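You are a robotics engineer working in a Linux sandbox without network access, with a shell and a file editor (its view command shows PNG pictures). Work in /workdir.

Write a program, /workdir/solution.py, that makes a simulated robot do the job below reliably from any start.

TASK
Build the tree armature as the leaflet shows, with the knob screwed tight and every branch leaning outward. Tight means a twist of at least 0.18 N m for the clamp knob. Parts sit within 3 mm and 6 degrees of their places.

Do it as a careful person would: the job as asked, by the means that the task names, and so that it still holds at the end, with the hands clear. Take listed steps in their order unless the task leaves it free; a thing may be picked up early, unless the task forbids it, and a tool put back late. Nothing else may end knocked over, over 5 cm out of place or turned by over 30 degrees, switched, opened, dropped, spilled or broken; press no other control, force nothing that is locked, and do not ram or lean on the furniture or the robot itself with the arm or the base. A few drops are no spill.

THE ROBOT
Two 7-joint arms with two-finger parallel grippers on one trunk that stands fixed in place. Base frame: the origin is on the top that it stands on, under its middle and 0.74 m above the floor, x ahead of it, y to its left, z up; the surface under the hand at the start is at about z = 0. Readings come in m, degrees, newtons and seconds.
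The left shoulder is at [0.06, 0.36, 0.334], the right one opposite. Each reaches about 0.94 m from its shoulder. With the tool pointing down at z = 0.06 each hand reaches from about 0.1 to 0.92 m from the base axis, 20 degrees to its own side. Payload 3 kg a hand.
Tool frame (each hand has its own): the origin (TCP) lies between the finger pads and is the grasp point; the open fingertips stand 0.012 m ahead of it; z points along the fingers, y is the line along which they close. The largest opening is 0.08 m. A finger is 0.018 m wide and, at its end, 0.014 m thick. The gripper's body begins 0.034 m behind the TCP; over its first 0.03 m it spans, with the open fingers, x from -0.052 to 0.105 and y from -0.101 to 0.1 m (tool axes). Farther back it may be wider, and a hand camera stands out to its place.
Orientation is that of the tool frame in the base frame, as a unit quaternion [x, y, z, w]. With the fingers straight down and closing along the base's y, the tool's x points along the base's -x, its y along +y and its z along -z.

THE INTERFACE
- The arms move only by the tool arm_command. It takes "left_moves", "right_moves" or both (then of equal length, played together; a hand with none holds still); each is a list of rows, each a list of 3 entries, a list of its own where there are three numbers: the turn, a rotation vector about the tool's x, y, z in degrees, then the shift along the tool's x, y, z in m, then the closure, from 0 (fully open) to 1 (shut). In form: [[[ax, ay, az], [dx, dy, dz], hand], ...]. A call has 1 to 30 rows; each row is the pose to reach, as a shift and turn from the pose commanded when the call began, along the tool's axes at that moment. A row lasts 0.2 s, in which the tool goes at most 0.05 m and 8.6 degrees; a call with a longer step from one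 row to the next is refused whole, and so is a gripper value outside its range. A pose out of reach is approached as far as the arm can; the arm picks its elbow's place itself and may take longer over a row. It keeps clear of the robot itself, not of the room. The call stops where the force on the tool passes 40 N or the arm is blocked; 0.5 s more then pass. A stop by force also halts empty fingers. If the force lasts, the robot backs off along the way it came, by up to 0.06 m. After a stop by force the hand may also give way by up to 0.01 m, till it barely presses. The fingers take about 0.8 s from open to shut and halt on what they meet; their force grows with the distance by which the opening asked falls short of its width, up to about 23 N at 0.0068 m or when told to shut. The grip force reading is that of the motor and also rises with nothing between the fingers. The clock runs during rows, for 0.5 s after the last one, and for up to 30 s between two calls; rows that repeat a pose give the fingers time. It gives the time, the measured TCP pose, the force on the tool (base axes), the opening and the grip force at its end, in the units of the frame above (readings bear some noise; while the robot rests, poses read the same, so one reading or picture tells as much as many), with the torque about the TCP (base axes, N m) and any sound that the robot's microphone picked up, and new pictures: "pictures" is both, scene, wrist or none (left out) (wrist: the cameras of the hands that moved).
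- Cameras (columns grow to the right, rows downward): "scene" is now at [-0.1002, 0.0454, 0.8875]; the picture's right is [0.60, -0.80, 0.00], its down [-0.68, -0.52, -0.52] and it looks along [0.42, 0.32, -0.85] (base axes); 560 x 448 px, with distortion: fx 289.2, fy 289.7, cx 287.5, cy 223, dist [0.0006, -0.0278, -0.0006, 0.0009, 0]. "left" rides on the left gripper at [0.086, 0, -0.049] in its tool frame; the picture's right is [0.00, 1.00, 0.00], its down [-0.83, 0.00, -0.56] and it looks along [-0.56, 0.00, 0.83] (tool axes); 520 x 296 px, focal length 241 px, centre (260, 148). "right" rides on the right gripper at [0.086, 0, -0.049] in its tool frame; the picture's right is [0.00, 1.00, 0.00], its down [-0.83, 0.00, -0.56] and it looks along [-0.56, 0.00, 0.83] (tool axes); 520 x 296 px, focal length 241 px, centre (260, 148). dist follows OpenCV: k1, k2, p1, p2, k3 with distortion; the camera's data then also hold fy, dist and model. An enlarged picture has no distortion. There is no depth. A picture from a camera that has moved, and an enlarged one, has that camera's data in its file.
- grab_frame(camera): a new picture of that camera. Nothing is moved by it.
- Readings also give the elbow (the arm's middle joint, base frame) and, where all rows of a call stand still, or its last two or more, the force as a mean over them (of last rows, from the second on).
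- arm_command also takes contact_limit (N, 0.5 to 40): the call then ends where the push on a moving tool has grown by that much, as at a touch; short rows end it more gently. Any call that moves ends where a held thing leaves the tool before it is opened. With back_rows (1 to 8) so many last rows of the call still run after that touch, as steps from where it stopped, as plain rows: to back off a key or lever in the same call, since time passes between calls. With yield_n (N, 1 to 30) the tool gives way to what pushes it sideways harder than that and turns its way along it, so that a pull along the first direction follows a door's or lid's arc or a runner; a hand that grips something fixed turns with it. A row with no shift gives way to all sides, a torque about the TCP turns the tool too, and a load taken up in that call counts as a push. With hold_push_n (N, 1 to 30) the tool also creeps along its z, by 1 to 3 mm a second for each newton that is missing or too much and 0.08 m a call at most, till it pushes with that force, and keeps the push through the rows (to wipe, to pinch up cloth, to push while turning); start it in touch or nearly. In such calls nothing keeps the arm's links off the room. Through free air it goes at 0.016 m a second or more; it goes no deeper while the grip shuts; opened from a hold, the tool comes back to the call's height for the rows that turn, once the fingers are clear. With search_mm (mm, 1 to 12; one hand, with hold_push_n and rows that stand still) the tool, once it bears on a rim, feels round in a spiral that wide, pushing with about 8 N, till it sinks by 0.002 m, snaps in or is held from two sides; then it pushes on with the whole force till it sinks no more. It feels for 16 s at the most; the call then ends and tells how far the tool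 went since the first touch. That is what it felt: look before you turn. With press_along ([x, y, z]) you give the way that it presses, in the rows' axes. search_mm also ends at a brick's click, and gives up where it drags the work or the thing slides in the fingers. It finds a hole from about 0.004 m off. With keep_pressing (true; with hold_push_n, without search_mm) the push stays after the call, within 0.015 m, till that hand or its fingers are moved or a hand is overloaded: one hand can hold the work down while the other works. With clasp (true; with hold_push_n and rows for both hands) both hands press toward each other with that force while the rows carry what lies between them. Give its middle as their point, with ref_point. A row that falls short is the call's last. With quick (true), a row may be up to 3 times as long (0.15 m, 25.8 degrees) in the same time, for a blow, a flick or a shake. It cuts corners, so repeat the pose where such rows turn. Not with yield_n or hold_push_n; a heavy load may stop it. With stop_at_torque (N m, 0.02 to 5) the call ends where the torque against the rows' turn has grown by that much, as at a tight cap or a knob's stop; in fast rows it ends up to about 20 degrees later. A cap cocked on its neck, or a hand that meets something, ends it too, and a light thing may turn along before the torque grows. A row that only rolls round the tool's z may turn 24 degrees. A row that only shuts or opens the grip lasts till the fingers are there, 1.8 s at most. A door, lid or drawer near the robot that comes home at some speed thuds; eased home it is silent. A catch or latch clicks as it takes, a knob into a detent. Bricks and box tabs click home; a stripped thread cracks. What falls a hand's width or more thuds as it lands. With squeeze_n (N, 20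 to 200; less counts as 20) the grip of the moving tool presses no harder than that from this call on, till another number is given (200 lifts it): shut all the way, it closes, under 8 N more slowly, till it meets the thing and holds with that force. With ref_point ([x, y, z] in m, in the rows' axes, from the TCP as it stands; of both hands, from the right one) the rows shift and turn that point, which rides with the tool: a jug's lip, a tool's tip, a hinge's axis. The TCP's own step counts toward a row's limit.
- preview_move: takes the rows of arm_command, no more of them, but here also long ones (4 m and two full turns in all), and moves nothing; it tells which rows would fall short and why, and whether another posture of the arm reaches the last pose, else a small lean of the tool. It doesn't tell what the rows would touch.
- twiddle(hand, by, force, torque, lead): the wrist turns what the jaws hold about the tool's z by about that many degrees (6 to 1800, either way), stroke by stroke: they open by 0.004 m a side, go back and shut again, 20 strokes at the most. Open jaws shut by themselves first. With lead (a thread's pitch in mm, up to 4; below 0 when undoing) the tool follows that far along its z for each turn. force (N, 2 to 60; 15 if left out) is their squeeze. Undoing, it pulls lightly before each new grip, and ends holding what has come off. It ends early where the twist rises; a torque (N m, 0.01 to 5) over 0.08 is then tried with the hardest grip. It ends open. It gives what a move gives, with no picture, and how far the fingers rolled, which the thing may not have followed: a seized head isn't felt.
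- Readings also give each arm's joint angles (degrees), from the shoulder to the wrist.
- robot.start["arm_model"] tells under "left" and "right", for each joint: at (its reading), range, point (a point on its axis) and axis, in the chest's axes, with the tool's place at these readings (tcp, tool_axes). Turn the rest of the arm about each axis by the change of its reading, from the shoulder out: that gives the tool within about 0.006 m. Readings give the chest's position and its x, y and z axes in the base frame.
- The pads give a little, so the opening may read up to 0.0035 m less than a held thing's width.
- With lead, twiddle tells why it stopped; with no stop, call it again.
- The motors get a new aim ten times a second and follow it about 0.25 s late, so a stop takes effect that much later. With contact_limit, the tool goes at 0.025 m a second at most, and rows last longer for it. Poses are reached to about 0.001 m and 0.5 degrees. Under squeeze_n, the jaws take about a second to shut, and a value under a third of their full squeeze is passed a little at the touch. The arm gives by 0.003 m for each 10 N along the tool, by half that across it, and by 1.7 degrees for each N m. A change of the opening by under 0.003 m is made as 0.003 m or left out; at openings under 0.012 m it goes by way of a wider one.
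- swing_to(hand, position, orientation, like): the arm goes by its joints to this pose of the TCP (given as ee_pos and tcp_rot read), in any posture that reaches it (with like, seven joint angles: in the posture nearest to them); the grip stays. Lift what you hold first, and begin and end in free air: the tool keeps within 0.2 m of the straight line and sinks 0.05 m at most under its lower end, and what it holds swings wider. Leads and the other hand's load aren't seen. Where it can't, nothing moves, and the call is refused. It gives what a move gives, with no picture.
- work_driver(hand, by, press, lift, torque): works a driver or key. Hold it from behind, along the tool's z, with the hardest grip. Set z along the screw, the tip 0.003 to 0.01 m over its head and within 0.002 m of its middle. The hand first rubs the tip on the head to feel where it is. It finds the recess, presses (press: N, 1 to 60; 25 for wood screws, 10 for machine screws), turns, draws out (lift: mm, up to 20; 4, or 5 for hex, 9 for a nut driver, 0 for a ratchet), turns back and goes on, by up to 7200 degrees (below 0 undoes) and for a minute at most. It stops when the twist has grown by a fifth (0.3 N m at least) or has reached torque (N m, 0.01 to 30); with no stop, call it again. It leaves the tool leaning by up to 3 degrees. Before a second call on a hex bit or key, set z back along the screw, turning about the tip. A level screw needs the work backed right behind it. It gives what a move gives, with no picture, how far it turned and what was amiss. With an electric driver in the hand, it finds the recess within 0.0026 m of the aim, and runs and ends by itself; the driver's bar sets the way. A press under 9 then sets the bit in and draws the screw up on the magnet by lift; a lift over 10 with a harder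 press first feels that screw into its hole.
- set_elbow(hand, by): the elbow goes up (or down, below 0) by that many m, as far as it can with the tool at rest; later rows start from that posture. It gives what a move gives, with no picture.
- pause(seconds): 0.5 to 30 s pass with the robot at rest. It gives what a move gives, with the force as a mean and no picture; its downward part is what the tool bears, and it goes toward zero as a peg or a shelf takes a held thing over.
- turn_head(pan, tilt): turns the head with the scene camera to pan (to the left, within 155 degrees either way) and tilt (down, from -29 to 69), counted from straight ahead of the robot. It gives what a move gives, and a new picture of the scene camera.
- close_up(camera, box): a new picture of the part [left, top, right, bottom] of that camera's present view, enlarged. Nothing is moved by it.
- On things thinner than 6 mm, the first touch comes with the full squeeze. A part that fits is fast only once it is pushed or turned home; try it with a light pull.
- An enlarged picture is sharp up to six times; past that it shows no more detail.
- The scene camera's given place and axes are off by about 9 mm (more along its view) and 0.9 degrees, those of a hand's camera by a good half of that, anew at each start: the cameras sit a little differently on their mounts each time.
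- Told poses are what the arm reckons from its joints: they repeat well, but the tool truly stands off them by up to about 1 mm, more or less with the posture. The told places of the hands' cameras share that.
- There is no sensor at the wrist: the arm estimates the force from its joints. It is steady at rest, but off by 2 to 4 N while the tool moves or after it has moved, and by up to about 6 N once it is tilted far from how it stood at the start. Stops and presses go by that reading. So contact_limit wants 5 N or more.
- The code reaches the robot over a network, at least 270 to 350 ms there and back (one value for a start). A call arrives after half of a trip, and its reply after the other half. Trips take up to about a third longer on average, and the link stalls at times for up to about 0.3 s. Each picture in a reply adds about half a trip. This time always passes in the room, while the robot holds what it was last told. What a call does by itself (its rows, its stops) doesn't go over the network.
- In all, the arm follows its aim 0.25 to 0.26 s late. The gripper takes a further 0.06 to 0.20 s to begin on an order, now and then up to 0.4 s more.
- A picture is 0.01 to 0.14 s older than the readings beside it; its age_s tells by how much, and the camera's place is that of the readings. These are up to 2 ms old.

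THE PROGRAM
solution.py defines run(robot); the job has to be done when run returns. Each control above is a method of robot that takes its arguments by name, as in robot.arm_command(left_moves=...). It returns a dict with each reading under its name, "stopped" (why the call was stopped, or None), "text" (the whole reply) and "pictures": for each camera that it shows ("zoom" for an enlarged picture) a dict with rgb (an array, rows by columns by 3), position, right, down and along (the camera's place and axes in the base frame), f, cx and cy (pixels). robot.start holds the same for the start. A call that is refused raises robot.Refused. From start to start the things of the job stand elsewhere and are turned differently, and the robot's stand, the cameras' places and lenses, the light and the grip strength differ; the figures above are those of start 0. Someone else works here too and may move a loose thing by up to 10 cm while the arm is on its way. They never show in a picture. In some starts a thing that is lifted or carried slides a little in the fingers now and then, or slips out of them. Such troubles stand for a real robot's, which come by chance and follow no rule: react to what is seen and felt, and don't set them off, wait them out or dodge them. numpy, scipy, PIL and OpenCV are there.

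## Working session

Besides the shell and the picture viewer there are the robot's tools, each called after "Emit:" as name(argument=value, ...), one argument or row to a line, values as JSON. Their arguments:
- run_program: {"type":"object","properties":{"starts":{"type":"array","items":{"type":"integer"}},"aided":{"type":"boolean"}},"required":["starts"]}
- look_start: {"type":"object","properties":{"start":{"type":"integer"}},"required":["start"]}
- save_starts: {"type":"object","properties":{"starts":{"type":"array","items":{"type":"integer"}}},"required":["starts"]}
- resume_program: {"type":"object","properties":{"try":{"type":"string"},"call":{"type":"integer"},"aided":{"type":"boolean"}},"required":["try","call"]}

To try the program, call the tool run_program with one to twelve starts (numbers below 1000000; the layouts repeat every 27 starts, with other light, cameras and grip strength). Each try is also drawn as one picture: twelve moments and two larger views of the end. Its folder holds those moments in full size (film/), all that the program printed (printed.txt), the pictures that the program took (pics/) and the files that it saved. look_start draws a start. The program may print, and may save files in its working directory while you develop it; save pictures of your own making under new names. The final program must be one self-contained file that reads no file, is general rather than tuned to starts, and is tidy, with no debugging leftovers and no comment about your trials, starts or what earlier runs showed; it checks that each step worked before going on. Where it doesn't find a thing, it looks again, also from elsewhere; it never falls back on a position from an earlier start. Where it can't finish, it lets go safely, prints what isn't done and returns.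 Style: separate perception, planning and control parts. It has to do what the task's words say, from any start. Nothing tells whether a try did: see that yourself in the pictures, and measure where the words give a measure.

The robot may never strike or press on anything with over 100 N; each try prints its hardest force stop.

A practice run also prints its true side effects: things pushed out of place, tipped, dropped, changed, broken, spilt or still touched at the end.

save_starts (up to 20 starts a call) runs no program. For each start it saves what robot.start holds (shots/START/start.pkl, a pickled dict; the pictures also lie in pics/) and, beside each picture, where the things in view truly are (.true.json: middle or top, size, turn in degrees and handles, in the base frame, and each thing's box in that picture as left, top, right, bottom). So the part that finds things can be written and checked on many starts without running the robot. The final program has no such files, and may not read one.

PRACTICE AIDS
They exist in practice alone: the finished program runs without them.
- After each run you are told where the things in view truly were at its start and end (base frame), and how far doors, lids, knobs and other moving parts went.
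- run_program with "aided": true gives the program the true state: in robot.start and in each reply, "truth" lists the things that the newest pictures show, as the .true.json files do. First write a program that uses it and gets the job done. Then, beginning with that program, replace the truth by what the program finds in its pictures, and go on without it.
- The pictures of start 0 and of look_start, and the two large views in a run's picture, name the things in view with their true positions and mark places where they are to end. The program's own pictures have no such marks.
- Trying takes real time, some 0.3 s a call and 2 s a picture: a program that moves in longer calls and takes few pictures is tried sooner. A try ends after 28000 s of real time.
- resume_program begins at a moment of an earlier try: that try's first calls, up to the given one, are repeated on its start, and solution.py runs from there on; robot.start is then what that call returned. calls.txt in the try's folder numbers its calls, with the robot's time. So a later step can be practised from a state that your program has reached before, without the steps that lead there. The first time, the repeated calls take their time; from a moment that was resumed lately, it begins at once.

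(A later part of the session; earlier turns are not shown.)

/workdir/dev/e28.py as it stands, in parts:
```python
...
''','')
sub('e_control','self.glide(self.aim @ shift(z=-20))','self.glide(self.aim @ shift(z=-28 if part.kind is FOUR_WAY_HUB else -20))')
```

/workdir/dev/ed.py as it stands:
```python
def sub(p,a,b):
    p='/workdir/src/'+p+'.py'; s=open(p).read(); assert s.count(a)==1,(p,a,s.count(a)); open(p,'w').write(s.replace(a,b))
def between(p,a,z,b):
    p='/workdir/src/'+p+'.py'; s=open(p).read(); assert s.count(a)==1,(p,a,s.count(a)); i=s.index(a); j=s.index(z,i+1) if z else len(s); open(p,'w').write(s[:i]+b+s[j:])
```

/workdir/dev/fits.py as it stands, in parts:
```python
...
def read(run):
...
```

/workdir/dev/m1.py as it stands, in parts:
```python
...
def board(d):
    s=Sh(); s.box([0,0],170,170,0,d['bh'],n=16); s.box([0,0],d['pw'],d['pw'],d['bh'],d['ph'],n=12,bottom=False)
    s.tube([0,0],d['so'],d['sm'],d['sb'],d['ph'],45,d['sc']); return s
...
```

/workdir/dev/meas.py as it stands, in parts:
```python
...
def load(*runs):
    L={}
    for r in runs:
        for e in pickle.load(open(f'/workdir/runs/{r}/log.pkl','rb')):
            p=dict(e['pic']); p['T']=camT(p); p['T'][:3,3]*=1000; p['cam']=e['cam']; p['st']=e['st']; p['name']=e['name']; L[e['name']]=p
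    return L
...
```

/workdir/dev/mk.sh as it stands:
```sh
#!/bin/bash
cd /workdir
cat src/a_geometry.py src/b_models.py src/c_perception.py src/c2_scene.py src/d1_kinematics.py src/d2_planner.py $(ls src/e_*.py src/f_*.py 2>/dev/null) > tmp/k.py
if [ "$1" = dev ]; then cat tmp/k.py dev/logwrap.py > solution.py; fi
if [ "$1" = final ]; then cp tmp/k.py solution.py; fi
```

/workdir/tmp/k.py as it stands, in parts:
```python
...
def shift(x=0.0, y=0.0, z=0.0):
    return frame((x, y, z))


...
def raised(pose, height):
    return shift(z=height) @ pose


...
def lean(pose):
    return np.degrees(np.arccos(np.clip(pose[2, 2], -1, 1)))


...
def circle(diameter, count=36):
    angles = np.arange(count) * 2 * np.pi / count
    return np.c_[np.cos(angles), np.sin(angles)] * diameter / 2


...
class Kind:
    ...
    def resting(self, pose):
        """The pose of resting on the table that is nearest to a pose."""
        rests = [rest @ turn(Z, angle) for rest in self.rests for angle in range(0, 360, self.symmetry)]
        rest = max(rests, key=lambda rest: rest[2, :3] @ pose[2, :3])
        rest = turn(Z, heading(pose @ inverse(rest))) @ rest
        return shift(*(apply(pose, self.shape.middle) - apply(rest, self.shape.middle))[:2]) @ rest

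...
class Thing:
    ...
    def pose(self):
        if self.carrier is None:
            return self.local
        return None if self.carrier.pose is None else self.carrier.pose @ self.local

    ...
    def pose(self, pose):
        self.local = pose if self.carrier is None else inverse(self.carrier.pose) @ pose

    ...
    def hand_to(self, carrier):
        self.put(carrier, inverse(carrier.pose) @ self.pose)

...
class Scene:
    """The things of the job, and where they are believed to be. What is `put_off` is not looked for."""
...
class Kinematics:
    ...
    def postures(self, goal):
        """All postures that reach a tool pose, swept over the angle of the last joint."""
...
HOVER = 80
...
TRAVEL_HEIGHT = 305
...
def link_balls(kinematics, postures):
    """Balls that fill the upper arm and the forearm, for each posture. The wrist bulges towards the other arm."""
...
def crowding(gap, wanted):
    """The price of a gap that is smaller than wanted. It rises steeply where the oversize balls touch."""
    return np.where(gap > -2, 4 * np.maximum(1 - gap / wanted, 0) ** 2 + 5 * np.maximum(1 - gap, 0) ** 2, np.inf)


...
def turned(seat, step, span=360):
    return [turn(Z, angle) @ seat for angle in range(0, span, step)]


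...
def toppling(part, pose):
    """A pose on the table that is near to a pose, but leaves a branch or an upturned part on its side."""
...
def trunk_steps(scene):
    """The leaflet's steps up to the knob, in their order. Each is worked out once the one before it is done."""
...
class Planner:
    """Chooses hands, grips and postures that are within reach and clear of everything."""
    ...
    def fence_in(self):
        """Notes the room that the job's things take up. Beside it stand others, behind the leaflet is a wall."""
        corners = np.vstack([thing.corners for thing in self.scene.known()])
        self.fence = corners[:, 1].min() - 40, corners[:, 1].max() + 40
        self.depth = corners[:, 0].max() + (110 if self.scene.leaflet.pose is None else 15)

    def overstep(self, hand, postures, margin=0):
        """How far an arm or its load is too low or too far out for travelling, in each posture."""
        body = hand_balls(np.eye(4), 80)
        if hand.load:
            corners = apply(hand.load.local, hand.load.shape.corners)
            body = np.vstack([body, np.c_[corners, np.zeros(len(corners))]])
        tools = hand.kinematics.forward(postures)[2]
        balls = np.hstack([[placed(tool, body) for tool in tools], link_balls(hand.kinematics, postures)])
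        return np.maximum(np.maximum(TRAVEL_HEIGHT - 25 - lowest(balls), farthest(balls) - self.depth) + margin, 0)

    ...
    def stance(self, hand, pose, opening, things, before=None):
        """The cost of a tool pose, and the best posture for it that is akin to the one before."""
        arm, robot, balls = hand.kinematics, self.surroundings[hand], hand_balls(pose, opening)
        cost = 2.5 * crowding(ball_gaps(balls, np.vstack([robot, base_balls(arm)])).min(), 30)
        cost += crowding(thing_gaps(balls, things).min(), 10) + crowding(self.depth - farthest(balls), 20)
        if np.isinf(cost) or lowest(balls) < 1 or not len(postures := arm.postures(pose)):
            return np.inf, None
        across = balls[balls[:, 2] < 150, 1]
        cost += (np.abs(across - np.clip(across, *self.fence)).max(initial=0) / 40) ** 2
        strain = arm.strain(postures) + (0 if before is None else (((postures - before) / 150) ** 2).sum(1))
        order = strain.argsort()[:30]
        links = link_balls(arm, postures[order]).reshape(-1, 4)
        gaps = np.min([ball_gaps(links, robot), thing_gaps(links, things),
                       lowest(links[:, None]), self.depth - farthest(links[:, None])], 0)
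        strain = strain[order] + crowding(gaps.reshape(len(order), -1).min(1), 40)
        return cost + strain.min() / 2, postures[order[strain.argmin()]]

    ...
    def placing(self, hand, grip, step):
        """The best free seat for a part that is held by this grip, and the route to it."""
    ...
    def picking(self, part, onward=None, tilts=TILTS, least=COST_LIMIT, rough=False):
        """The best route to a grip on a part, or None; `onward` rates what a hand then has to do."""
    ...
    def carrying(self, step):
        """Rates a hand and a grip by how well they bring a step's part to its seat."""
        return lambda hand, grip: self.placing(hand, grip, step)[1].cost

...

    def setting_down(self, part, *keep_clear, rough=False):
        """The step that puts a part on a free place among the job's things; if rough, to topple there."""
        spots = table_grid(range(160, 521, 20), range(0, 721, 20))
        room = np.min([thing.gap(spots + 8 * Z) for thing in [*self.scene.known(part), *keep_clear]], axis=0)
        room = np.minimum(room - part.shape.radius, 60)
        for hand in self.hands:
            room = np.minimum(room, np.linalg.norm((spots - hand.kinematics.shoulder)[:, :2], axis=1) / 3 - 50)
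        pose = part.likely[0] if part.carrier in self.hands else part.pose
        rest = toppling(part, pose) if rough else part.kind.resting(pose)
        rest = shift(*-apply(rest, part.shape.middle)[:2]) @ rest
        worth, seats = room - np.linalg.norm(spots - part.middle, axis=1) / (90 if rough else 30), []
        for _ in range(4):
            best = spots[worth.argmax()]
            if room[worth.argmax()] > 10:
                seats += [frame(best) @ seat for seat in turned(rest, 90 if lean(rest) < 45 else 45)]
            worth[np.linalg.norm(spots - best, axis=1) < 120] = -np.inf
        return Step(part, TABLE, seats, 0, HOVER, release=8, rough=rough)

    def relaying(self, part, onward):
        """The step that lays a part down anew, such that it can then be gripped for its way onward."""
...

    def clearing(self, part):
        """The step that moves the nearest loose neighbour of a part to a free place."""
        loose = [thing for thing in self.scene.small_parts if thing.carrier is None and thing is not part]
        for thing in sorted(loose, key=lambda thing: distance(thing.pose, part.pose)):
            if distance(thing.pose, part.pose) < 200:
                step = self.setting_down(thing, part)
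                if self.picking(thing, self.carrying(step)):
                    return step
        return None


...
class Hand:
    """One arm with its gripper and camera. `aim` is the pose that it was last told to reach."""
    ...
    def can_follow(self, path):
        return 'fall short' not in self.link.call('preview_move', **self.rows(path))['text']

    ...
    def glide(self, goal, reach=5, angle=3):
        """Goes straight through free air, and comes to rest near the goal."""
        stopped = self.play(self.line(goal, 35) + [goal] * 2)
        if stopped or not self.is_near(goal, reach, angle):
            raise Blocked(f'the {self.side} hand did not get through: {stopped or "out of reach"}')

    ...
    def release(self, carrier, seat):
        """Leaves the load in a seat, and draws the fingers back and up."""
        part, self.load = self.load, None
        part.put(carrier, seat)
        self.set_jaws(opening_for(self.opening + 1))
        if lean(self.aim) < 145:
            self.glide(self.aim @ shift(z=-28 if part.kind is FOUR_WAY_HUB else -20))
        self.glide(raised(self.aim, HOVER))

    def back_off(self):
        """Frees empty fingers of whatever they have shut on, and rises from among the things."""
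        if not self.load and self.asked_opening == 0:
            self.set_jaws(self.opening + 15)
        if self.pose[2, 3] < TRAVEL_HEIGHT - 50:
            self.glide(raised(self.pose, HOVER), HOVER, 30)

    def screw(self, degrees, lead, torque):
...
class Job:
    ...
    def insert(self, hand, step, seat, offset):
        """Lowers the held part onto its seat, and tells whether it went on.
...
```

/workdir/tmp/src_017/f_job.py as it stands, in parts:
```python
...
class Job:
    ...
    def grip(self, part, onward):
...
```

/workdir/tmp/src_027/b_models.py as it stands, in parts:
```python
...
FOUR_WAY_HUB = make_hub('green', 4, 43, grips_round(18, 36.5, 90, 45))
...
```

```bash
cd /workdir; tail -28 runs/029_start225/trace.txt | cut -c1-260; echo; grep -n "out of reach" -B12 runs/029_start226/trace.txt | cut -c1-200 | head -60
```

```text
306 659s   glide err [49.5  0.2 62.9 -0.  -0.  -0. ]
307 660s TROUBLE glide the right hand did not get through: out of reach
308 662s   glide err [49.5  0.2 62.9 -0.  -0.  -0. ]
309 663s TROUBLE glide the right hand did not get through: out of reach
310 664s   glide err [49.5  0.2 62.9 -0.  -0.  -0. ]
311 666s TROUBLE glide the right hand did not get through: out of reach
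312 667s   glide err [49.5  0.2 62.9 -0.  -0.  -0. ]
313 668s TROUBLE glide the right hand did not get through: out of reach
316 671s   glide err [49.5  0.2 62.9 -0.  -0.  -0. ]
317 672s TROUBLE glide the right hand did not get through: out of reach
318 673s   glide err [49.5  0.2 62.9 -0.  -0.  -0. ]
321 676s   glide err [49.5  0.2 62.9 -0.  -0.  -0. ]
322 677s TROUBLE glide the right hand did not get through: out of reach
323 678s   glide err [49.5  0.2 62.9 -0.  -0.  -0. ]
326 681s   glide err [49.5  0.2 62.9 -0.  -0.  -0. ]
327 682s TROUBLE glide the right hand did not get through: out of reach
328 683s   glide err [49.5  0.2 62.9 -0.  -0.  -0. ]
331 686s   glide err [49.5  0.2 62.9 -0.  -0.  -0. ]
332 687s TROUBLE glide the right hand did not get through: out of reach
333 688s   glide err [49.5  0.2 62.9 -0.  -0.  -0. ]
336 691s   glide err [49.5  0.2 62.9 -0.  -0.  -0. ]
337 692s TROUBLE glide the right hand did not get through: out of reach
338 693s   glide err [49.5  0.2 62.9 -0.  -0.  -0. ]
341 696s   glide err [49.5  0.2 62.9 -0.  -0.  -0. ]
342 697s TROUBLE glide the right hand did not get through: out of reach
343 698s   glide err [49.5  0.2 62.9 -0.  -0.  -0. ]
346 701s   glide err [49.5  0.2 62.9 -0.  -0.  -0. ]
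347 702s TROUBLE glide the right hand did not get through: out of reach

139-331 658s   fit  two-way hub 0.89/263 [ 0.1  0.2  0.1 -0.   0.   0. ] at [265.  631.4  12.8] 
140-331 658s   verified two-way hub True [260.6 622.4  12.8] lean 90
141-337 679s   fit  two-way hub 0.82/264 [-0.2 -0.2 -0.2  0.  -0.   0. ] at [256.5 613.   12.8] 
142-337 679s   verified two-way hub True [260.9 622.   12.8] lean 90
143-343 721s   fit  knob 0.76/74 [-0.3  0.   1.4 -0.  -0.1  2.4] at [271.1 500.    1.4] 
144-345 732s   feel err [-0.  -0.4  0.4  0.   0.3  0.3] at [271.3 499.7  22.3] F [0.2 0.4 0.5] w 47.9 
145-345 732s REACH knob left tilt 30 yaw -158 cost 0.9 [-33.1  14.6   1.1 159.5  -9.3  36.1  -1.6]
146-346 734s   grip True at [271.3 499.7  22.3] F [0.4 0.5 0.6] w 29.1 30.3
147-352 748s   feel err [ 1.  -0.5 -2.2  0.1  0.  -0.1] at [400.4 299.2  22. ] F [ 0.7  0.3 -1.2] w 29.1 stopped in row 18 (left hand): the force on the tool changed
148-354 752s   glide err [ 0.7  0.8  0.2 -0.   0.  -0. ]
149-354 752s SET DOWN knob [400. 300.  10.]
150-354 752s MADE ROOM two-way hub
151:354 752s TROUBLE make_room the two-way hub is out of reach
152-355 771s   glide err [ 0.4  0.9 -0.  -0.   0.  -0. ]
153-360 778s FIND [] missing ['two-way hub']
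154-365 785s FIND [] missing ['two-way hub']
155-370 795s RECOVER two-way hub 3 False ['0.83/747 [261. 623.  13.]', '0.83/747 [261. 623.  13.]', '0.83/748 [261. 623.  13.]', '0.83/747 [261. 623.  13.]'] 29s
156-370 795s FIND [] missing ['two-way hub']
157-375 820s RECOVER two-way hub 4 [260.9 622.6  13. ] lean 88 ['0.84/1019 [261. 623.  13.]', '0.84/1020 [261. 623.  13.]', '0.84/1020 [261. 623.  13.]', '0.84/1020 [261. 623.  13.]'] 34s
158-375 820s FIND [] missing []
159-375 820s FIND [] missing []
160-381 854s   fit  two-way hub 0.87/263 [ 0.1  0.3 -0.  -0.  -0.1  0. ] at [264.8 631.5  12.7] 
161-381 854s   verified two-way hub True [260.5 622.5  12.7] lean 90
162-387 875s   fit  two-way hub 0.88/264 [-0.1 -0.1 -0.1  0.   0.2  0. ] at [256.4 613.3  12.9] 
163-387 875s   verified two-way hub True [260.7 622.3  12.8] lean 90
164:387 875s TROUBLE make_room the two-way hub is out of reach
```

```bash
cd /workdir; cat dev/t_tiphub.py; cat dev/hubtr.sh; dev/hubtr.sh 029_start227 200 2>/dev/null | tail -50 | cut -c1-200
```

```text
from t_lie import *
def go(n,dxy,yaw,rest):
    sc,part,pl,s,c=case(n); at=part.middle[:2] if dxy is None else dxy
    if part.middle[2]>60: at=(300,450)
    r0=part.kind.rests[rest]; part.pose=shift(*at)@turn(Z,yaw)@shift(*-apply(r0,part.shape.middle)[:2])@r0
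    print(n,part.name,part.middle,'lean %.0f'%lean(part.pose),'board',sc.board.pose[:2,3])
    for i in range(4):
        t0=time.time(); r=pl.picking(part,pl.carrying(s))
        if r: print('    direct',tell(pl,r,s),'%.0fs'%(time.time()-t0),flush=True); break
        t1=time.time()
        if lean(part.pose)>135: x=pl.tipping(part); what='tip'
        else: x=pl.relaying(part,pl.carrying(s)); what='relay'
        t2=time.time()
        if not x: print('    FAIL',what,'%.0f %.0fs'%(t1-t0,t2-t1),flush=True); break
        r=pl.picking(part,pl.carrying(x),rough=x.rough)
        if not r: x=pl.relaying(part,pl.carrying(x)); r=pl.picking(part,pl.carrying(x)); what+='-relay'
        seat,_=pl.placing(r.hand,r.grip,x); print('   ',what,tell(pl,r,x),seat[:3,3],'lean %.0f'%lean(seat),'%.0f %.0f %.0fs'%(t1-t0,t2-t1,time.time()-t2),flush=True)
        part.pose=part.kind.resting(seat)
if __name__=='__main__':
  if sys.argv[1]=='a':
    for n in ['019_start4_251','018_start36_188','018_start36_223']:
        for yaw in (10,50): go(n,None,yaw,2)
  else:
    for n in ['018_start4_262','025_start162_271','019_start6_285','018_start38_274']:
        for yaw in (10,100): go(n,None,yaw,2)
#!/bin/bash
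grep -E "FLIP|SET DOWN.*hub|REACH.*hub|INSERT.*hub|RECOVER.*hub.*lean|TROUBLE|FAILED|STOPPED|NOWAY" /workdir/runs/$1/trace.txt | sed "s/\['[0-9].*//; s/cost.*//; s/(([0-9].*tilt/tilt/; s/-way hub//g; s/^\([0-9]*\) [0-9]*s/\1/; s/ yaw.*//; s/SET DOWN/DOWN/" | cut -c1-75 | head -${2:-40} | tr '\n' ';'; echo
43 INJECTED FLIP four;51 REACH four left tilt 15;67 DOWN four [380.   80.   43.1];79 REACH four right tilt 60;95 DOWN four [380.  80.  10.];95 FLIP HIDDEN;95 FLIP DONE;107 REACH four left tilt 15;116 
```

```bash
cd /workdir; grep -n "TROUBLE" -B8 runs/029_start225/trace.txt | head -24 | cut -c1-260; cat dev/t_lie.py | head -40; python - <<'E'
import sys; sys.path.insert(0,'/workdir/dev')
from fits import *
C,F=read('029_start225')
for i in range(296,306):
    n,kw,r=C[i]
    print(i,n,{k:(v[-1] if k.endswith('moves') else v) for k,v in kw.items()}, r['right_ee_pos'] if isinstance(r,dict) and 'right_ee_pos' in r else '', r.get('right_joint angles') if isinstance(r,dict) else r)
print(C[304][2]['text'][:900])
E
```

```text
107-277 601s   feel err [ 2.9  0.  -1.2 -0.1 -0.2  0.1] at [272.5  55.7  44.1] F [-0.9 -2.2  6.4] w 36.2 stopped in row 18 (left hand): the force on the tool changed
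108-280 606s SET DOWN four-way hub [260.   60.   43.1]
109-280 606s MADE ROOM four-way hub
110-290 626s   fit  four-way hub 0.92/436 [-0.   0.6 -1.4 -0.2  0.1 -0. ] at [270.9  56.6  42.7] 
111-292 633s   feel err [-0.1 -0.2  0.1 -0.1 -0.2 -0.3] at [274.1  55.6  42.7] F [-1.6 -0.2  1.1] w 55.0 
112-292 633s REACH four-way hub right tilt 38 yaw -20 cost 0.8 [  70.1   28.7  -16.8  129.5   58.9   54.7 -155.4]
113-293 635s   grip True at [274.8  55.5  43.5] F [-2.8 -0.7  4.1] w 36.2 20.7
114-299 650s   feel err [-0.7  0.4 -1.3  0.1  0.1 -0.1] at [253.9  72.9  43.4] F [0.5 1.4 5.5] w 36.2 
115:302 654s TROUBLE glide the right hand did not get through: out of reach
116:303 656s TROUBLE glide the right hand did not get through: out of reach
117-304 657s   glide err [49.5  0.2 62.9 -0.  -0.  -0. ]
118:305 658s TROUBLE glide the right hand did not get through: out of reach
119-306 659s   glide err [49.5  0.2 62.9 -0.  -0.  -0. ]
120:307 660s TROUBLE glide the right hand did not get through: out of reach
121-308 662s   glide err [49.5  0.2 62.9 -0.  -0.  -0. ]
122:309 663s TROUBLE glide the right hand did not get through: out of reach
123-310 664s   glide err [49.5  0.2 62.9 -0.  -0.  -0. ]
124:311 666s TROUBLE glide the right hand did not get through: out of reach
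125-312 667s   glide err [49.5  0.2 62.9 -0.  -0.  -0. ]
126:313 668s TROUBLE glide the right hand did not get through: out of reach
127-316 671s   glide err [49.5  0.2 62.9 -0.  -0.  -0. ]
128:317 672s TROUBLE glide the right hand did not get through: out of reach
129-318 673s   glide err [49.5  0.2 62.9 -0.  -0.  -0. ]
130-321 676s   glide err [49.5  0.2 62.9 -0.  -0.  -0. ]
from recset import *
import k,time,pickle
class Lk:
    def __init__(s,st): s.reading=st
def case(n):
    sc,part,V,close,c,T=load(n); run=n.rsplit('_',1)[0]
    st=pickle.load(open(f'/workdir/runs/{run}/log.pkl','rb'))[2]
    st['pictures']=pickle.load(open('/workdir/shots/3/start.pkl','rb'))['pictures']
    hands=[Hand(Lk(st),h) for h in ('left','right')]
    res=pickle.load(open(f'/workdir/tmp/rec/{n}.pkl','rb'))[0]['result']
    if res is None: sc.recover(V[:5],part,0.4)
    else: part.pose=res; part.likely=[res]
    if part.pose is None: return None
    part.pose=part.kind.settled(part.pose) if part.kind.settled(part.pose) is not None else part.pose
    for b in sc.branches:
        if b is not part and b.pose is not None:
            hub=sc.lower_hub if b in sc.long_branches else sc.upper_hub
            if b.pose[2,3]>80: b.hand_to(hub)
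            elif lean(b.pose)<8: b.hand_to(sc.holder)
    pl=Planner(sc,hands); pl.fence_in()
    for s in [*trunk_steps(sc),*branch_steps(sc.long_branches,sc.lower_hub,43),*branch_steps(sc.short_branches,sc.upper_hub,26)]:
        if s.part is part: return sc,part,pl,s,c
def tell(pl,r,s):
    if not r: return None
    seat,ro=pl.placing(r.hand,r.grip,s)
    return '%s tilt %.0f z %.0f cost %.1f+%.1f+%.1f to %.0f (tilt %.0f)'%(r.hand.side[0],180-lean(r.goal),r.grip.pose[2,3],r.grip.cost,r.cost,ro.cost,heading(s.pose(seat,0)),180-lean(ro.goal))
if __name__=='__main__':
  for n in sys.argv[1:]:
    x=case(n)
    if x is None: print(n,'not found'); continue
    sc,part,pl,s,c=x; t0=time.time(); r=pl.picking(part,pl.carrying(s)); out='direct %s'%tell(pl,r,s)
    if r is None:
        x=pl.relaying(part,pl.carrying(s)); out='relay %s'%(x and x.seats[0][:2,3])
        if not x and part in sc.branches: x=pl.shelving(part); out='shelve %s'%(x and tell(pl,pl.picking(part,pl.carrying(x)),x))
        if not x: x=pl.freeing(part); out='free %s'%(x and tell(pl,pl.picking(part,pl.carrying(x),rough=True),x))
        if not x: x=pl.clearing(part); out='clear %s'%(x and x.part.name)
    print(n[9:],part.name[:5],part.middle.round(),'err %.0f'%np.linalg.norm(part.middle-c),'up %.1f'%part.pose[2,1],out,'%.0fs'%(time.time()-t0),flush=True)
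296 swing_to {'hand': 'right', 'position': [0.25368528828481296, 0.07251470432780521, 0.3489079076518683], 'orientation': [0.7027058371127328, 0.6317607811851398, -0.24289389326417352, 0.21928378521680025], 'like': [31.797807381210106, 14.009658923631449, 42.25262382346199, 100.59083600289544, -14.7311353885992, 107.16263030984777, -187.0]} [0.2542, 0.0725, 0.3488] [31.5, 14.0, 42.4, 100.6, -14.6, 107.1, -187.0]
297 preview_move {'right_moves': [[-2.7793996654349697e-16, 1.6668053888227085e-15, -1.7646208814011167e-16], [5.684341886080802e-17, 0.0, 0.0], 1.0]}  None
298 arm_command {'right_moves': [[-19.4395213178745, 0.040307651693706203, -24.701425905371966], [0.13914803342050736, -0.0002885220460557605, 0.17681273017018406], 1.0]} [0.254, 0.0726, 0.1237] [35.8, 29.6, 40.9, 118.9, -41.4, 78.3, -193.5]
299 arm_command {'right_moves': [[-9.575752930676033e-16, 4.166194529645484e-15, -2.5037063853045982e-15], [0.050711727735473784, -0.00010515025678472511, 0.0644384172175782], 1.0], 'contact_limit': 8} [0.2539, 0.0729, 0.0434] [39.3, 40.1, 36.1, 116.5, -48.1, 73.8, -187.9]
300 arm_command {'right_moves': [[-9.575752930676033e-16, 4.166194529645484e-15, -2.5037063853045982e-15], [7.105427357601002e-18, 5.684341886080802e-17, -1.7763568394002505e-18], 0.30999999999999994]} [0.2537, 0.073, 0.0422] [39.4, 40.3, 36.0, 116.4, -48.2, 73.8, -187.9]
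301 arm_command {'right_moves': [[-9.575752930676033e-16, 4.166194529645484e-15, -2.5037063853045982e-15], [0.0, 0.0, -0.028000000000000018], 0.30999999999999994]} [0.246, 0.088, 0.064] [40.1, 39.1, 37.5, 114.5, -46.1, 76.6, -188.8]
302 arm_command {'right_moves': [[-9.575752930676033e-16, 4.166194529645484e-15, -2.5037063853045982e-15], [-0.0494748563272915, 0.00010258561637539287, -0.06286674850495434], 0.30999999999999994]} [0.2465, 0.0881, 0.1009] [38.4, 34.6, 39.8, 115.5, -43.4, 78.8, -191.1]
303 arm_command {'right_moves': [[1.3285907131675087e-15, -1.984741966606597e-15, 1.7018074909256417e-15], [-0.04941262333450308, -7.118384126800948e-05, -0.06291571813198403], 0.30999999999999994]} [0.2463, 0.0881, 0.1009] [38.5, 34.6, 39.8, 115.4, -43.4, 78.8, -191.1]
304 arm_command {'right_moves': [[-1.976025547476325e-15, -3.868470446430931e-15, -7.110030624898324e-16], [-0.04947604284723427, -0.0001989250213376863, -0.06286558369262564], 0.30999999999999994]} [0.2463, 0.0881, 0.1009] [38.5, 34.6, 39.8, 115.4, -43.4, 78.8, -191.1]
305 arm_command {'right_moves': [[20.46020777487519, 0.08226299101480025, 25.997287378285705], [-0.1474386241260393, -0.0005927966296906107, -0.18733946029475618], 0.30999999999999994]} [0.2463, 0.0881, 0.1009] [38.5, 34.6, 39.8, 115.4, -43.4, 78.8, -191.1]
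clock: 656.6
left_ee_pos: [0.3498, 0.6401, 0.3396]
left_tcp_rot: [0.002, 1.0, -0.002, -0.002]
left_contact_force: [1.0, 0.2, 0.1]
left_wrist_torque: [-0.09, 0.05, -0.02]
left_grip_width: 0.055
left_gripper_force: 0.2
left_joint angles: [-39.8, -25.6, -3.9, 143.6, -1.9, 62.2, -42.7]
left_elbow: [0.008, 0.3241, 0.655]
right_ee_pos: [0.2463, 0.0881, 0.1009]
right_tcp_rot: [0.505, 0.799, -0.176, 0.276]
right_contact_force: [1.1, 1.3, -0.4]
right_wrist_torque: [0.0, 0.35, -0.05]
right_grip_width: 0.055
right_gripper_force: 0.1
right_joint angles: [38.5, 34.6, 39.8, 115.4, -43.4, 78.8, -191.1]
right_elbow: [0.209, -0.1749, 0.5583]
right hand out of reach, approached as far as the arm can: row 1 (row 1: the arm would meet the other arm; short by 0.027 m and 0.0 degrees)
right joints allow a turn about the tool's z of: [30.0, -20.0]
chest position: [0.0001, -0.0001, 0.3339]
chest axes: [[1.0, 0.
```

```bash
cd /workdir/dev; python - <<'E'
from ed import *
# C: beyond the table's end
sub('d2_planner', '''        """Notes the room that the job's things take up. Beside it stand others, behind the leaflet is a wall."""''',
 '''        """Notes the room that the job's things take up. Beside it stand others, behind the leaflet is a wall."""''')
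sub('d2_planner', '''    def overstep(self, hand, postures, margin=0):''', '''    def trespass(self, balls):
        """The price of balls that are low down beyond the table's end, where furniture may stand."""
        beyond = balls[..., 1] + balls[..., 3] - self.fence[1] - 80
        return (beyond.max(-1, initial=0, where=balls[..., 2] - balls[..., 3] < TRAVEL_HEIGHT - 25) / 25) ** 2

    def overstep(self, hand, postures, margin=0):''')
sub('d2_planner', '''        cost += (np.abs(across - np.clip(across, *self.fence)).max(initial=0) / 40) ** 2
''', '''        cost += (np.abs(across - np.clip(across, *self.fence)).max(initial=0) / 40) ** 2 + self.trespass(balls)
''')
sub('d2_planner', '''        links = link_balls(arm, postures[order]).reshape(-1, 4)
''', '''        links = link_balls(arm, postures[order])
        strain, links = strain[order] + self.trespass(links), links.reshape(-1, 4)
''')
sub('d2_planner', '''        strain = strain[order] + crowding(gaps.reshape(len(order), -1).min(1), 40)
''', '''        strain += crowding(gaps.reshape(len(order), -1).min(1), 40)
''')
# E
sub('d2_planner', "step = self.setting_down(thing, part)\n", "step = self.setting_down(thing, thing, part)\n")
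# D
sub('d2_planner', "def setting_down(self, part, *keep_clear, rough=False):", "def setting_down(self, part, *keep_clear, rough=False, upright=False):")
sub('d2_planner', "rest = toppling(part, pose) if rough else part.kind.resting(pose)", "rest = toppling(part, pose) if rough else np.eye(4) if upright else part.kind.resting(pose)")
sub('d2_planner', "turned(rest, 90 if lean(rest) < 45 else 45)", "turned(rest, 90 if lean(pose) < 45 and not rough else 45)")
sub('d2_planner', '''    def clearing(self, part):''', '''    def righting(self, part):
        """The step that stands a part up that lies on its side."""
        step = self.setting_down(part, upright=True)
        return step if self.picking(part, self.carrying(step)) or self.relaying(part, self.carrying(step)) else None

    def clearing(self, part):''')
# A, F
sub('e_control', "self.glide(self.aim @ shift(z=-28 if part.kind is FOUR_WAY_HUB else -20))", "self.glide(self.aim @ shift(z=-28 if part.kind is FOUR_WAY_HUB else -20), 10)")
sub('e_control', '''        """Frees empty fingers of whatever they have shut on, and rises from among the things."""''',
 '''        """Frees empty fingers of whatever they have shut on, and rises from among the things, aslant if need be."""''')
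sub('e_control', '''            self.glide(raised(self.pose, HOVER), HOVER, 30)
''', '''            goals = [shift(*aside, HOVER) @ self.pose for aside in ((0, 0), *circle(HOVER, 4))]
            self.glide(next((goal for goal in goals if self.can_follow([goal])), goals[0]), HOVER, 30)
''')
E
./mk.sh; cat > t_right.py <<'E'
from fits import *
class Lk:
    def __init__(s,st): s.reading=st
def state(run,n,name):
    C,F=read(run); f=[f for f in F if 0<=f['n']<=n][-1]
    st=dict(C[0][2]); st['pictures']=pickle.load(open('/workdir/shots/3/start.pkl','rb'))['pictures']
    hands=[Hand(Lk(st),h) for h in ('left','right')]
    sc=Scene()
    for t,p in zip(sc.things,F[0]['poses']): t.carrier=None; t.local=p
    pl=Planner(sc,hands); pl.fence_in()
    for t,p in zip(sc.things,f['poses']): t.carrier=None; t.local=p
    for b in sc.branches:
        if b.pose is not None and b.pose[2,3]<30 and lean(b.pose)<8: b.hand_to(sc.holder)
    for t in sc.small_parts:
        if t.pose is not None and t.pose[2,3]>45 and lean(t.pose)<8: t.hand_to(sc.post)
    part=[t for t in sc.things if t.name==name][0]; part.likely=[part.pose]
    s=[s for s in trunk_steps(sc) if s.part is part][0]
    return sc,part,pl,s
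def tell(pl,r,s):
    if not r: return None
    seat,ro=pl.placing(r.hand,r.grip,s)
    return '%s tilt %.0f z %.0f cost %.1f+%.1f+%.1f to %s (tilt %.0f)'%(r.hand.side[0],180-lean(r.goal),r.grip.pose[2,3],r.grip.cost,r.cost,ro.cost,s.pose(seat,0)[:3,3],180-lean(ro.goal))
if __name__=='__main__':
  for a in sys.argv[1:]:
    run,n,name=a.split(':'); sc,part,pl,s=state(run,int(n),name)
    print(run,n,part.middle,lean(part.pose),'board',sc.board.pose[:2,3],'fence',pl.fence)
    t0=time.time(); print(' direct',tell(pl,pl.picking(part,pl.carrying(s)),s),'%.0fs'%(time.time()-t0),flush=True)
    t0=time.time(); x=pl.righting(part); print(' right',x and tell(pl,pl.picking(part,pl.carrying(x)),x),bool(x),'%.0fs'%(time.time()-t0),flush=True)
    t0=time.time(); x=pl.relaying(part,pl.carrying(s)); print(' relay',x and x.seats[0][:3,3],'%.0fs'%(time.time()-t0),flush=True)
E
grep -n "out of reach" ../runs/029_start22[67]/trace.txt | cut -c1-120; (python t_right.py "029_start226:387:two-way hub" &  python t_right.py "029_start226:337:two-way hub"; wait)
```

```text
../runs/029_start226/trace.txt:151:354 752s TROUBLE make_room the two-way hub is out of reach
../runs/029_start226/trace.txt:164:387 875s TROUBLE make_room the two-way hub is out of reach
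../runs/029_start227/trace.txt:202:463 973s TROUBLE make_room the two-way hub is out of reach
029_start226 387 [260.7 622.3  13. ] 90.0 board [387.  137.9] fence (np.float64(-105.59965851154409), np.float64(717.2468396456118))
 direct l tilt 42 z 10 cost 7.1+6.0+1.9 to [387.5 138.7 146.8] (tilt 48) 1s
029_start226 337 [260.8 622.3  13. ] 90.0 board [387.  137.9] fence (np.float64(-105.59965851154409), np.float64(717.2468396456118))
 direct l tilt 42 z 10 cost 7.1+6.0+1.9 to [387.5 138.7 146.8] (tilt 48) 1s
 right None False 29s
 right None False 29s
 relay [269.  635.7  13. ] 3s
 relay [269.  635.6  13. ] 3s
```

```bash
cd /workdir; sed -n 118,143p runs/029_start226/trace.txt | cut -c1-210; echo ....; sed -n 164,190p runs/029_start226/trace.txt | cut -c1-210; echo; sed -n 185,225p runs/029_start227/trace.txt | cut -c1-200
```

```text
276 512s INJECTED FLIP two-way hub
282 535s   fit  two-way hub 0.87/233 [-0.   0.  -0.3 -0.   0.  -0. ] at [400.2 -29.7  -0.3] 
284 542s   feel err [ 0.1  0.   0.6 -0.1 -0.1  0. ] at [400.1 -29.4  19.1] F [2.6 1.7 2.1] w 43.0 
284 542s REACH two-way hub left tilt 15 yaw 110 cost 0.1 [ 41.9  33.8   7.6 120.9 -14.9  40.7  -8.5]
285 544s   grip True at [400.2 -29.4  19.2] F [2.4 1.6 2.1] w 25.3 29.9
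291 559s   feel err [ 0.8 -0.2 -1.4  0.  -0.1 -0.1] at [199.4  59.7  19. ] F [ 1.4  0.8 -0.2] w 25.3 stopped in row 18 (left hand): the force on the tool changed
293 563s SET DOWN two-way hub [200.  60.  10.]
293 563s MADE ROOM two-way hub
299 576s   fit  two-way hub 0.84/224 [ 0.  -0.2  0.2  0.   0.   0.2] at [199.9  60.2   0.2] 
301 586s   feel err [-0.2 -0.2  0.4 -0.2  0.2  0.1] at [199.7  60.3  20.3] F [1.8 2.  0.2] w 79.9 
301 586s REACH two-way hub left tilt 52 yaw 110 cost 0.6 [ 58.5  33.1   7.4 128.7  -6.9  70.9   2.4]
302 587s   grip True at [199.7  60.3  20.3] F [1.7 1.7 0.1] w 69.9 30.1
307 600s   glide err [-0.7 -0.2  0.5 -0.   0.2  0. ]
308 604s   feel err [ 0.2 -0.2 -0.2 -0.   0.2  0. ] at [264.  629.5  21.2] F [ 0.4  0.8 -0.1] w 69.9 
310 607s SET DOWN two-way hub False
315 615s FIND [] missing ['two-way hub']
320 622s FIND [] missing ['two-way hub']
325 632s RECOVER two-way hub 3 [261.2 622.6  12.5] lean 88 ['0.86/747 [261. 623.  12.]', '0.86/747 [261. 623.  12.]', '0.86/767 [261. 622.  13.]', '0.86/767 [261. 622.  13.]'] 24s
325 632s FIND [] missing []
325 632s FIND [] missing []
325 632s FLIP DONE
331 658s   fit  two-way hub 0.89/263 [ 0.1  0.2  0.1 -0.   0.   0. ] at [265.  631.4  12.8] 
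331 658s   verified two-way hub True [260.6 622.4  12.8] lean 90
337 679s   fit  two-way hub 0.82/264 [-0.2 -0.2 -0.2  0.  -0.   0. ] at [256.5 613.   12.8] 
337 679s   verified two-way hub True [260.9 622.   12.8] lean 90
343 721s   fit  knob 0.76/74 [-0.3  0.   1.4 -0.  -0.1  2.4] at [271.1 500.    1.4] 
....
387 875s TROUBLE make_room the two-way hub is out of reach
393 907s FIND [] missing ['two-way hub']
398 914s FIND [] missing ['two-way hub']
403 924s RECOVER two-way hub 3 [260.8 622.6  13.1] lean 179 ['0.80/748 [261. 622.  12.]', '0.79/767 [261. 623.  13.]', '0.79/767 [261. 623.  13.]', '0.79/767 [261. 623.  13.]'] 18s
403 924s FIND [] missing []
403 924s FIND [] missing []
409 961s   fit  two-way hub 0.50/225 [ 0.1  0.2 -2.4 -0.3  0.   0.1] at [260.8 622.2  22.4] FAILED
409 961s   verified two-way hub False [260.8 622.4  10. ] lean 180
414 974s FIND [] missing ['two-way hub']
418 982s   glide err [-0.4 -0.1  0.6 -0.1 -0.1 -0.1]
419 982s FIND [] missing ['two-way hub']
424 992s RECOVER two-way hub 3 False ['0.84/747 [261. 622.  12.]', '0.84/747 [261. 622.  12.]', '0.83/748 [261. 622.  12.]', '0.83/748 [261. 622.  12.]'] 28s
424 992s FIND [] missing ['two-way hub']
429 1018s RECOVER two-way hub 4 [260.8 622.3  11.8] lean 87 ['0.86/907 [261. 622.  12.]', '0.85/1020 [261. 622.  12.]', '0.85/1020 [261. 622.  12.]', '0.84/1020 [261. 622.  12.]'] 25s
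429 1018s FIND [] missing []
429 1018s FIND [] missing []
435 1053s   fit  two-way hub 0.89/227 [ 0.  -0.6 -0.2 -0.   0.1 -0. ] at [256.3 613.3  12.4] 
435 1053s   verified two-way hub True [260.6 622.3  12.4] lean 90
437 1066s   feel err [ 0.1  0.1  0.  -0.2 -0.2 -0.1] at [260.5 622.3  17.3] F [ 1.7  0.6 -1.1] w 79.9 
437 1066s REACH two-way hub left tilt 15 yaw -116 cost 0.3 [-51.4  17.   -0.8 156.4   8.6  21.3   3.7]
438 1068s   grip True at [260.6 622.2  17.3] F [ 1.6  0.3 -0.4] w 70.0 29.5
442 1076s   feel err [ 0.8  0.5 -0.1  0.1  0.1 -0.1] at [259.6 640.2  27.8] F [-0.2 -1.8  0.8] w 70.0 
444 1079s SET DOWN two-way hub False
444 1079s MADE ROOM two-way hub
449 1086s FIND [] missing ['two-way hub']
454 1093s FIND [] missing ['two-way hub']
459 1103s RECOVER two-way hub 3 [246.3 613.   10.2] lean 1 ['0.81/795 [246. 613.  10.]', '0.81/797 [246. 613.  10.]', '0.81/797 [246. 613.  10.]', '0.81/797 [246. 613.  10.]'] 17s

429 854s   verified two-way hub True [279.7 623.3  13. ] lean 90
432 867s   preview left hand would fall short: row 1, 2, 3, 4 (row 1: the arm would meet the robot's body; short by 0.153 m and 0.0 degrees; another posture of the arm reaches the last pose)
432 867s NOWAY left 10.096828471409397 [279.7 623.3  19. ]
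434 871s   elbow [-33.5 -52.   -9.2 172.5 -59.5  43.1 -93.9]
439 879s   fit  two-way hub 0.88/231 [-0.1  0.3  0.4 -0.  -0.1  0. ] at [280.1 632.8  13.3] 
439 879s   verified two-way hub True [279.6 622.8  13.3] lean 90
441 892s   elbow [ -99.9  -54.6   53.8  151.1 -158.7  -24.1   26.9]
446 901s   fit  two-way hub 0.87/264 [ 0.  -0.1 -0.  -0.   0.3 -0. ] at [279.6 613.1  13.1] 
446 901s   verified two-way hub True [280.1 623.1  13.1] lean 90
452 943s   fit  knob 0.84/74 [ 0.1 -0.1 -0.3  0.   0.  -0. ] at [271.7 479.6  -0.3] 
454 954s   feel err [0.2 0.3 0.3 0.2 0.  0.1] at [271.3 479.7  21.4] F [-1.   0.3 -0.6] w 47.9 
454 954s REACH knob left tilt 30 yaw -146 cost 0.2 [-28.2  14.   -1.6 161.3   4.3  34.7  -0.4]
455 955s   grip True at [271.3 479.7  21.4] F [-1.   0.4 -0.5] w 28.6 40.1
457 960s   glide err [ 0.7 -0.1  0.4 -0.  -0.  -0. ]
461 969s   feel err [ 0.6 -0.2 -1.4 -0.1  0.2  0.1] at [399.9 340.   21.3] F [ 0.6 -0.3  3.7] w 28.6 
463 973s SET DOWN knob [400. 340.  10.]
463 973s MADE ROOM two-way hub
463 973s TROUBLE make_room the two-way hub is out of reach
469 998s FIND [] missing ['two-way hub']
474 1005s FIND [] missing ['two-way hub']
479 1015s RECOVER two-way hub 3 [279.9 623.4  12.7] lean 179 ['0.85/643 [280. 623.  13.]', '0.85/643 [280. 623.  13.]', '0.85/643 [280. 623.  13.]', '0.85/643 [280. 623.  13.]'] 25s
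479 1015s FIND [] missing []
479 1015s FIND [] missing []
485 1054s   fit  two-way hub 0.57/225 [-0.   0.2 -2.8 -0.2 -0.   0. ] at [280.  623.3  22.8] 
485 1054s   verified two-way hub True [280.  623.2  12.8] lean 180
487 1068s   feel err [ 0.2 -0.2  0.2  0.1  0.3 -0.1] at [279.8 623.3  23.4] F [ 0.4 -0.4  0.3] w 79.9 
487 1068s REACH two-way hub left tilt 30 yaw 87 cost 0.2 [ -54.7   20.7   -0.2  146.    23.4   41.9 -169.4]
488 1070s   grip True at [279.8 623.3  23.5] F [ 0.4 -0.3  0.3] w 69.4 39.5
494 1086s   feel err [ 0.2 -0.4  0.1 -0.1  0.1 -0.2] at [281.1 630.3  24.5] F [-1.1 -1.5  2.3] w 69.4 
497 1091s SET DOWN two-way hub False
497 1091s MADE ROOM two-way hub
498 1094s   glide err [-0.3  0.6  0.8  0.   0.   0. ]
502 1098s FIND [] missing ['two-way hub']
507 1105s FIND [] missing ['two-way hub']
512 1115s RECOVER two-way hub 3 [282.4 629.2  10. ] lean 0 ['0.80/849 [282. 629.  10.]', '0.80/848 [282. 629.  11.]', '0.80/847 [282. 629.  10.]', '0.80/847 [282. 629.  10.]'] 16s
512 1115s FIND [] missing []
512 1115s FIND [] missing []
518 1142s   fit  two-way hub 0.86/231 [-0.7 -0.  -0.4  0.   0.  -0. ] at [283.3 629.4  -0.4] 
518 1142s   verified two-way hub True [283.3 629.4   9.6] lean 0
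520 1153s   feel err [ 0.4 -0.4 -0.4 -0.2  0.1  0. ] at [282.8 629.1  18. ] F [-0.3  1.3 -0.2] w 43.5 
520 1153s REACH two-way hub left tilt 0 yaw 168 cost 1.2 [-49.1  18.2  -0.5 161.6   2.3   0.1 -63.6]
```

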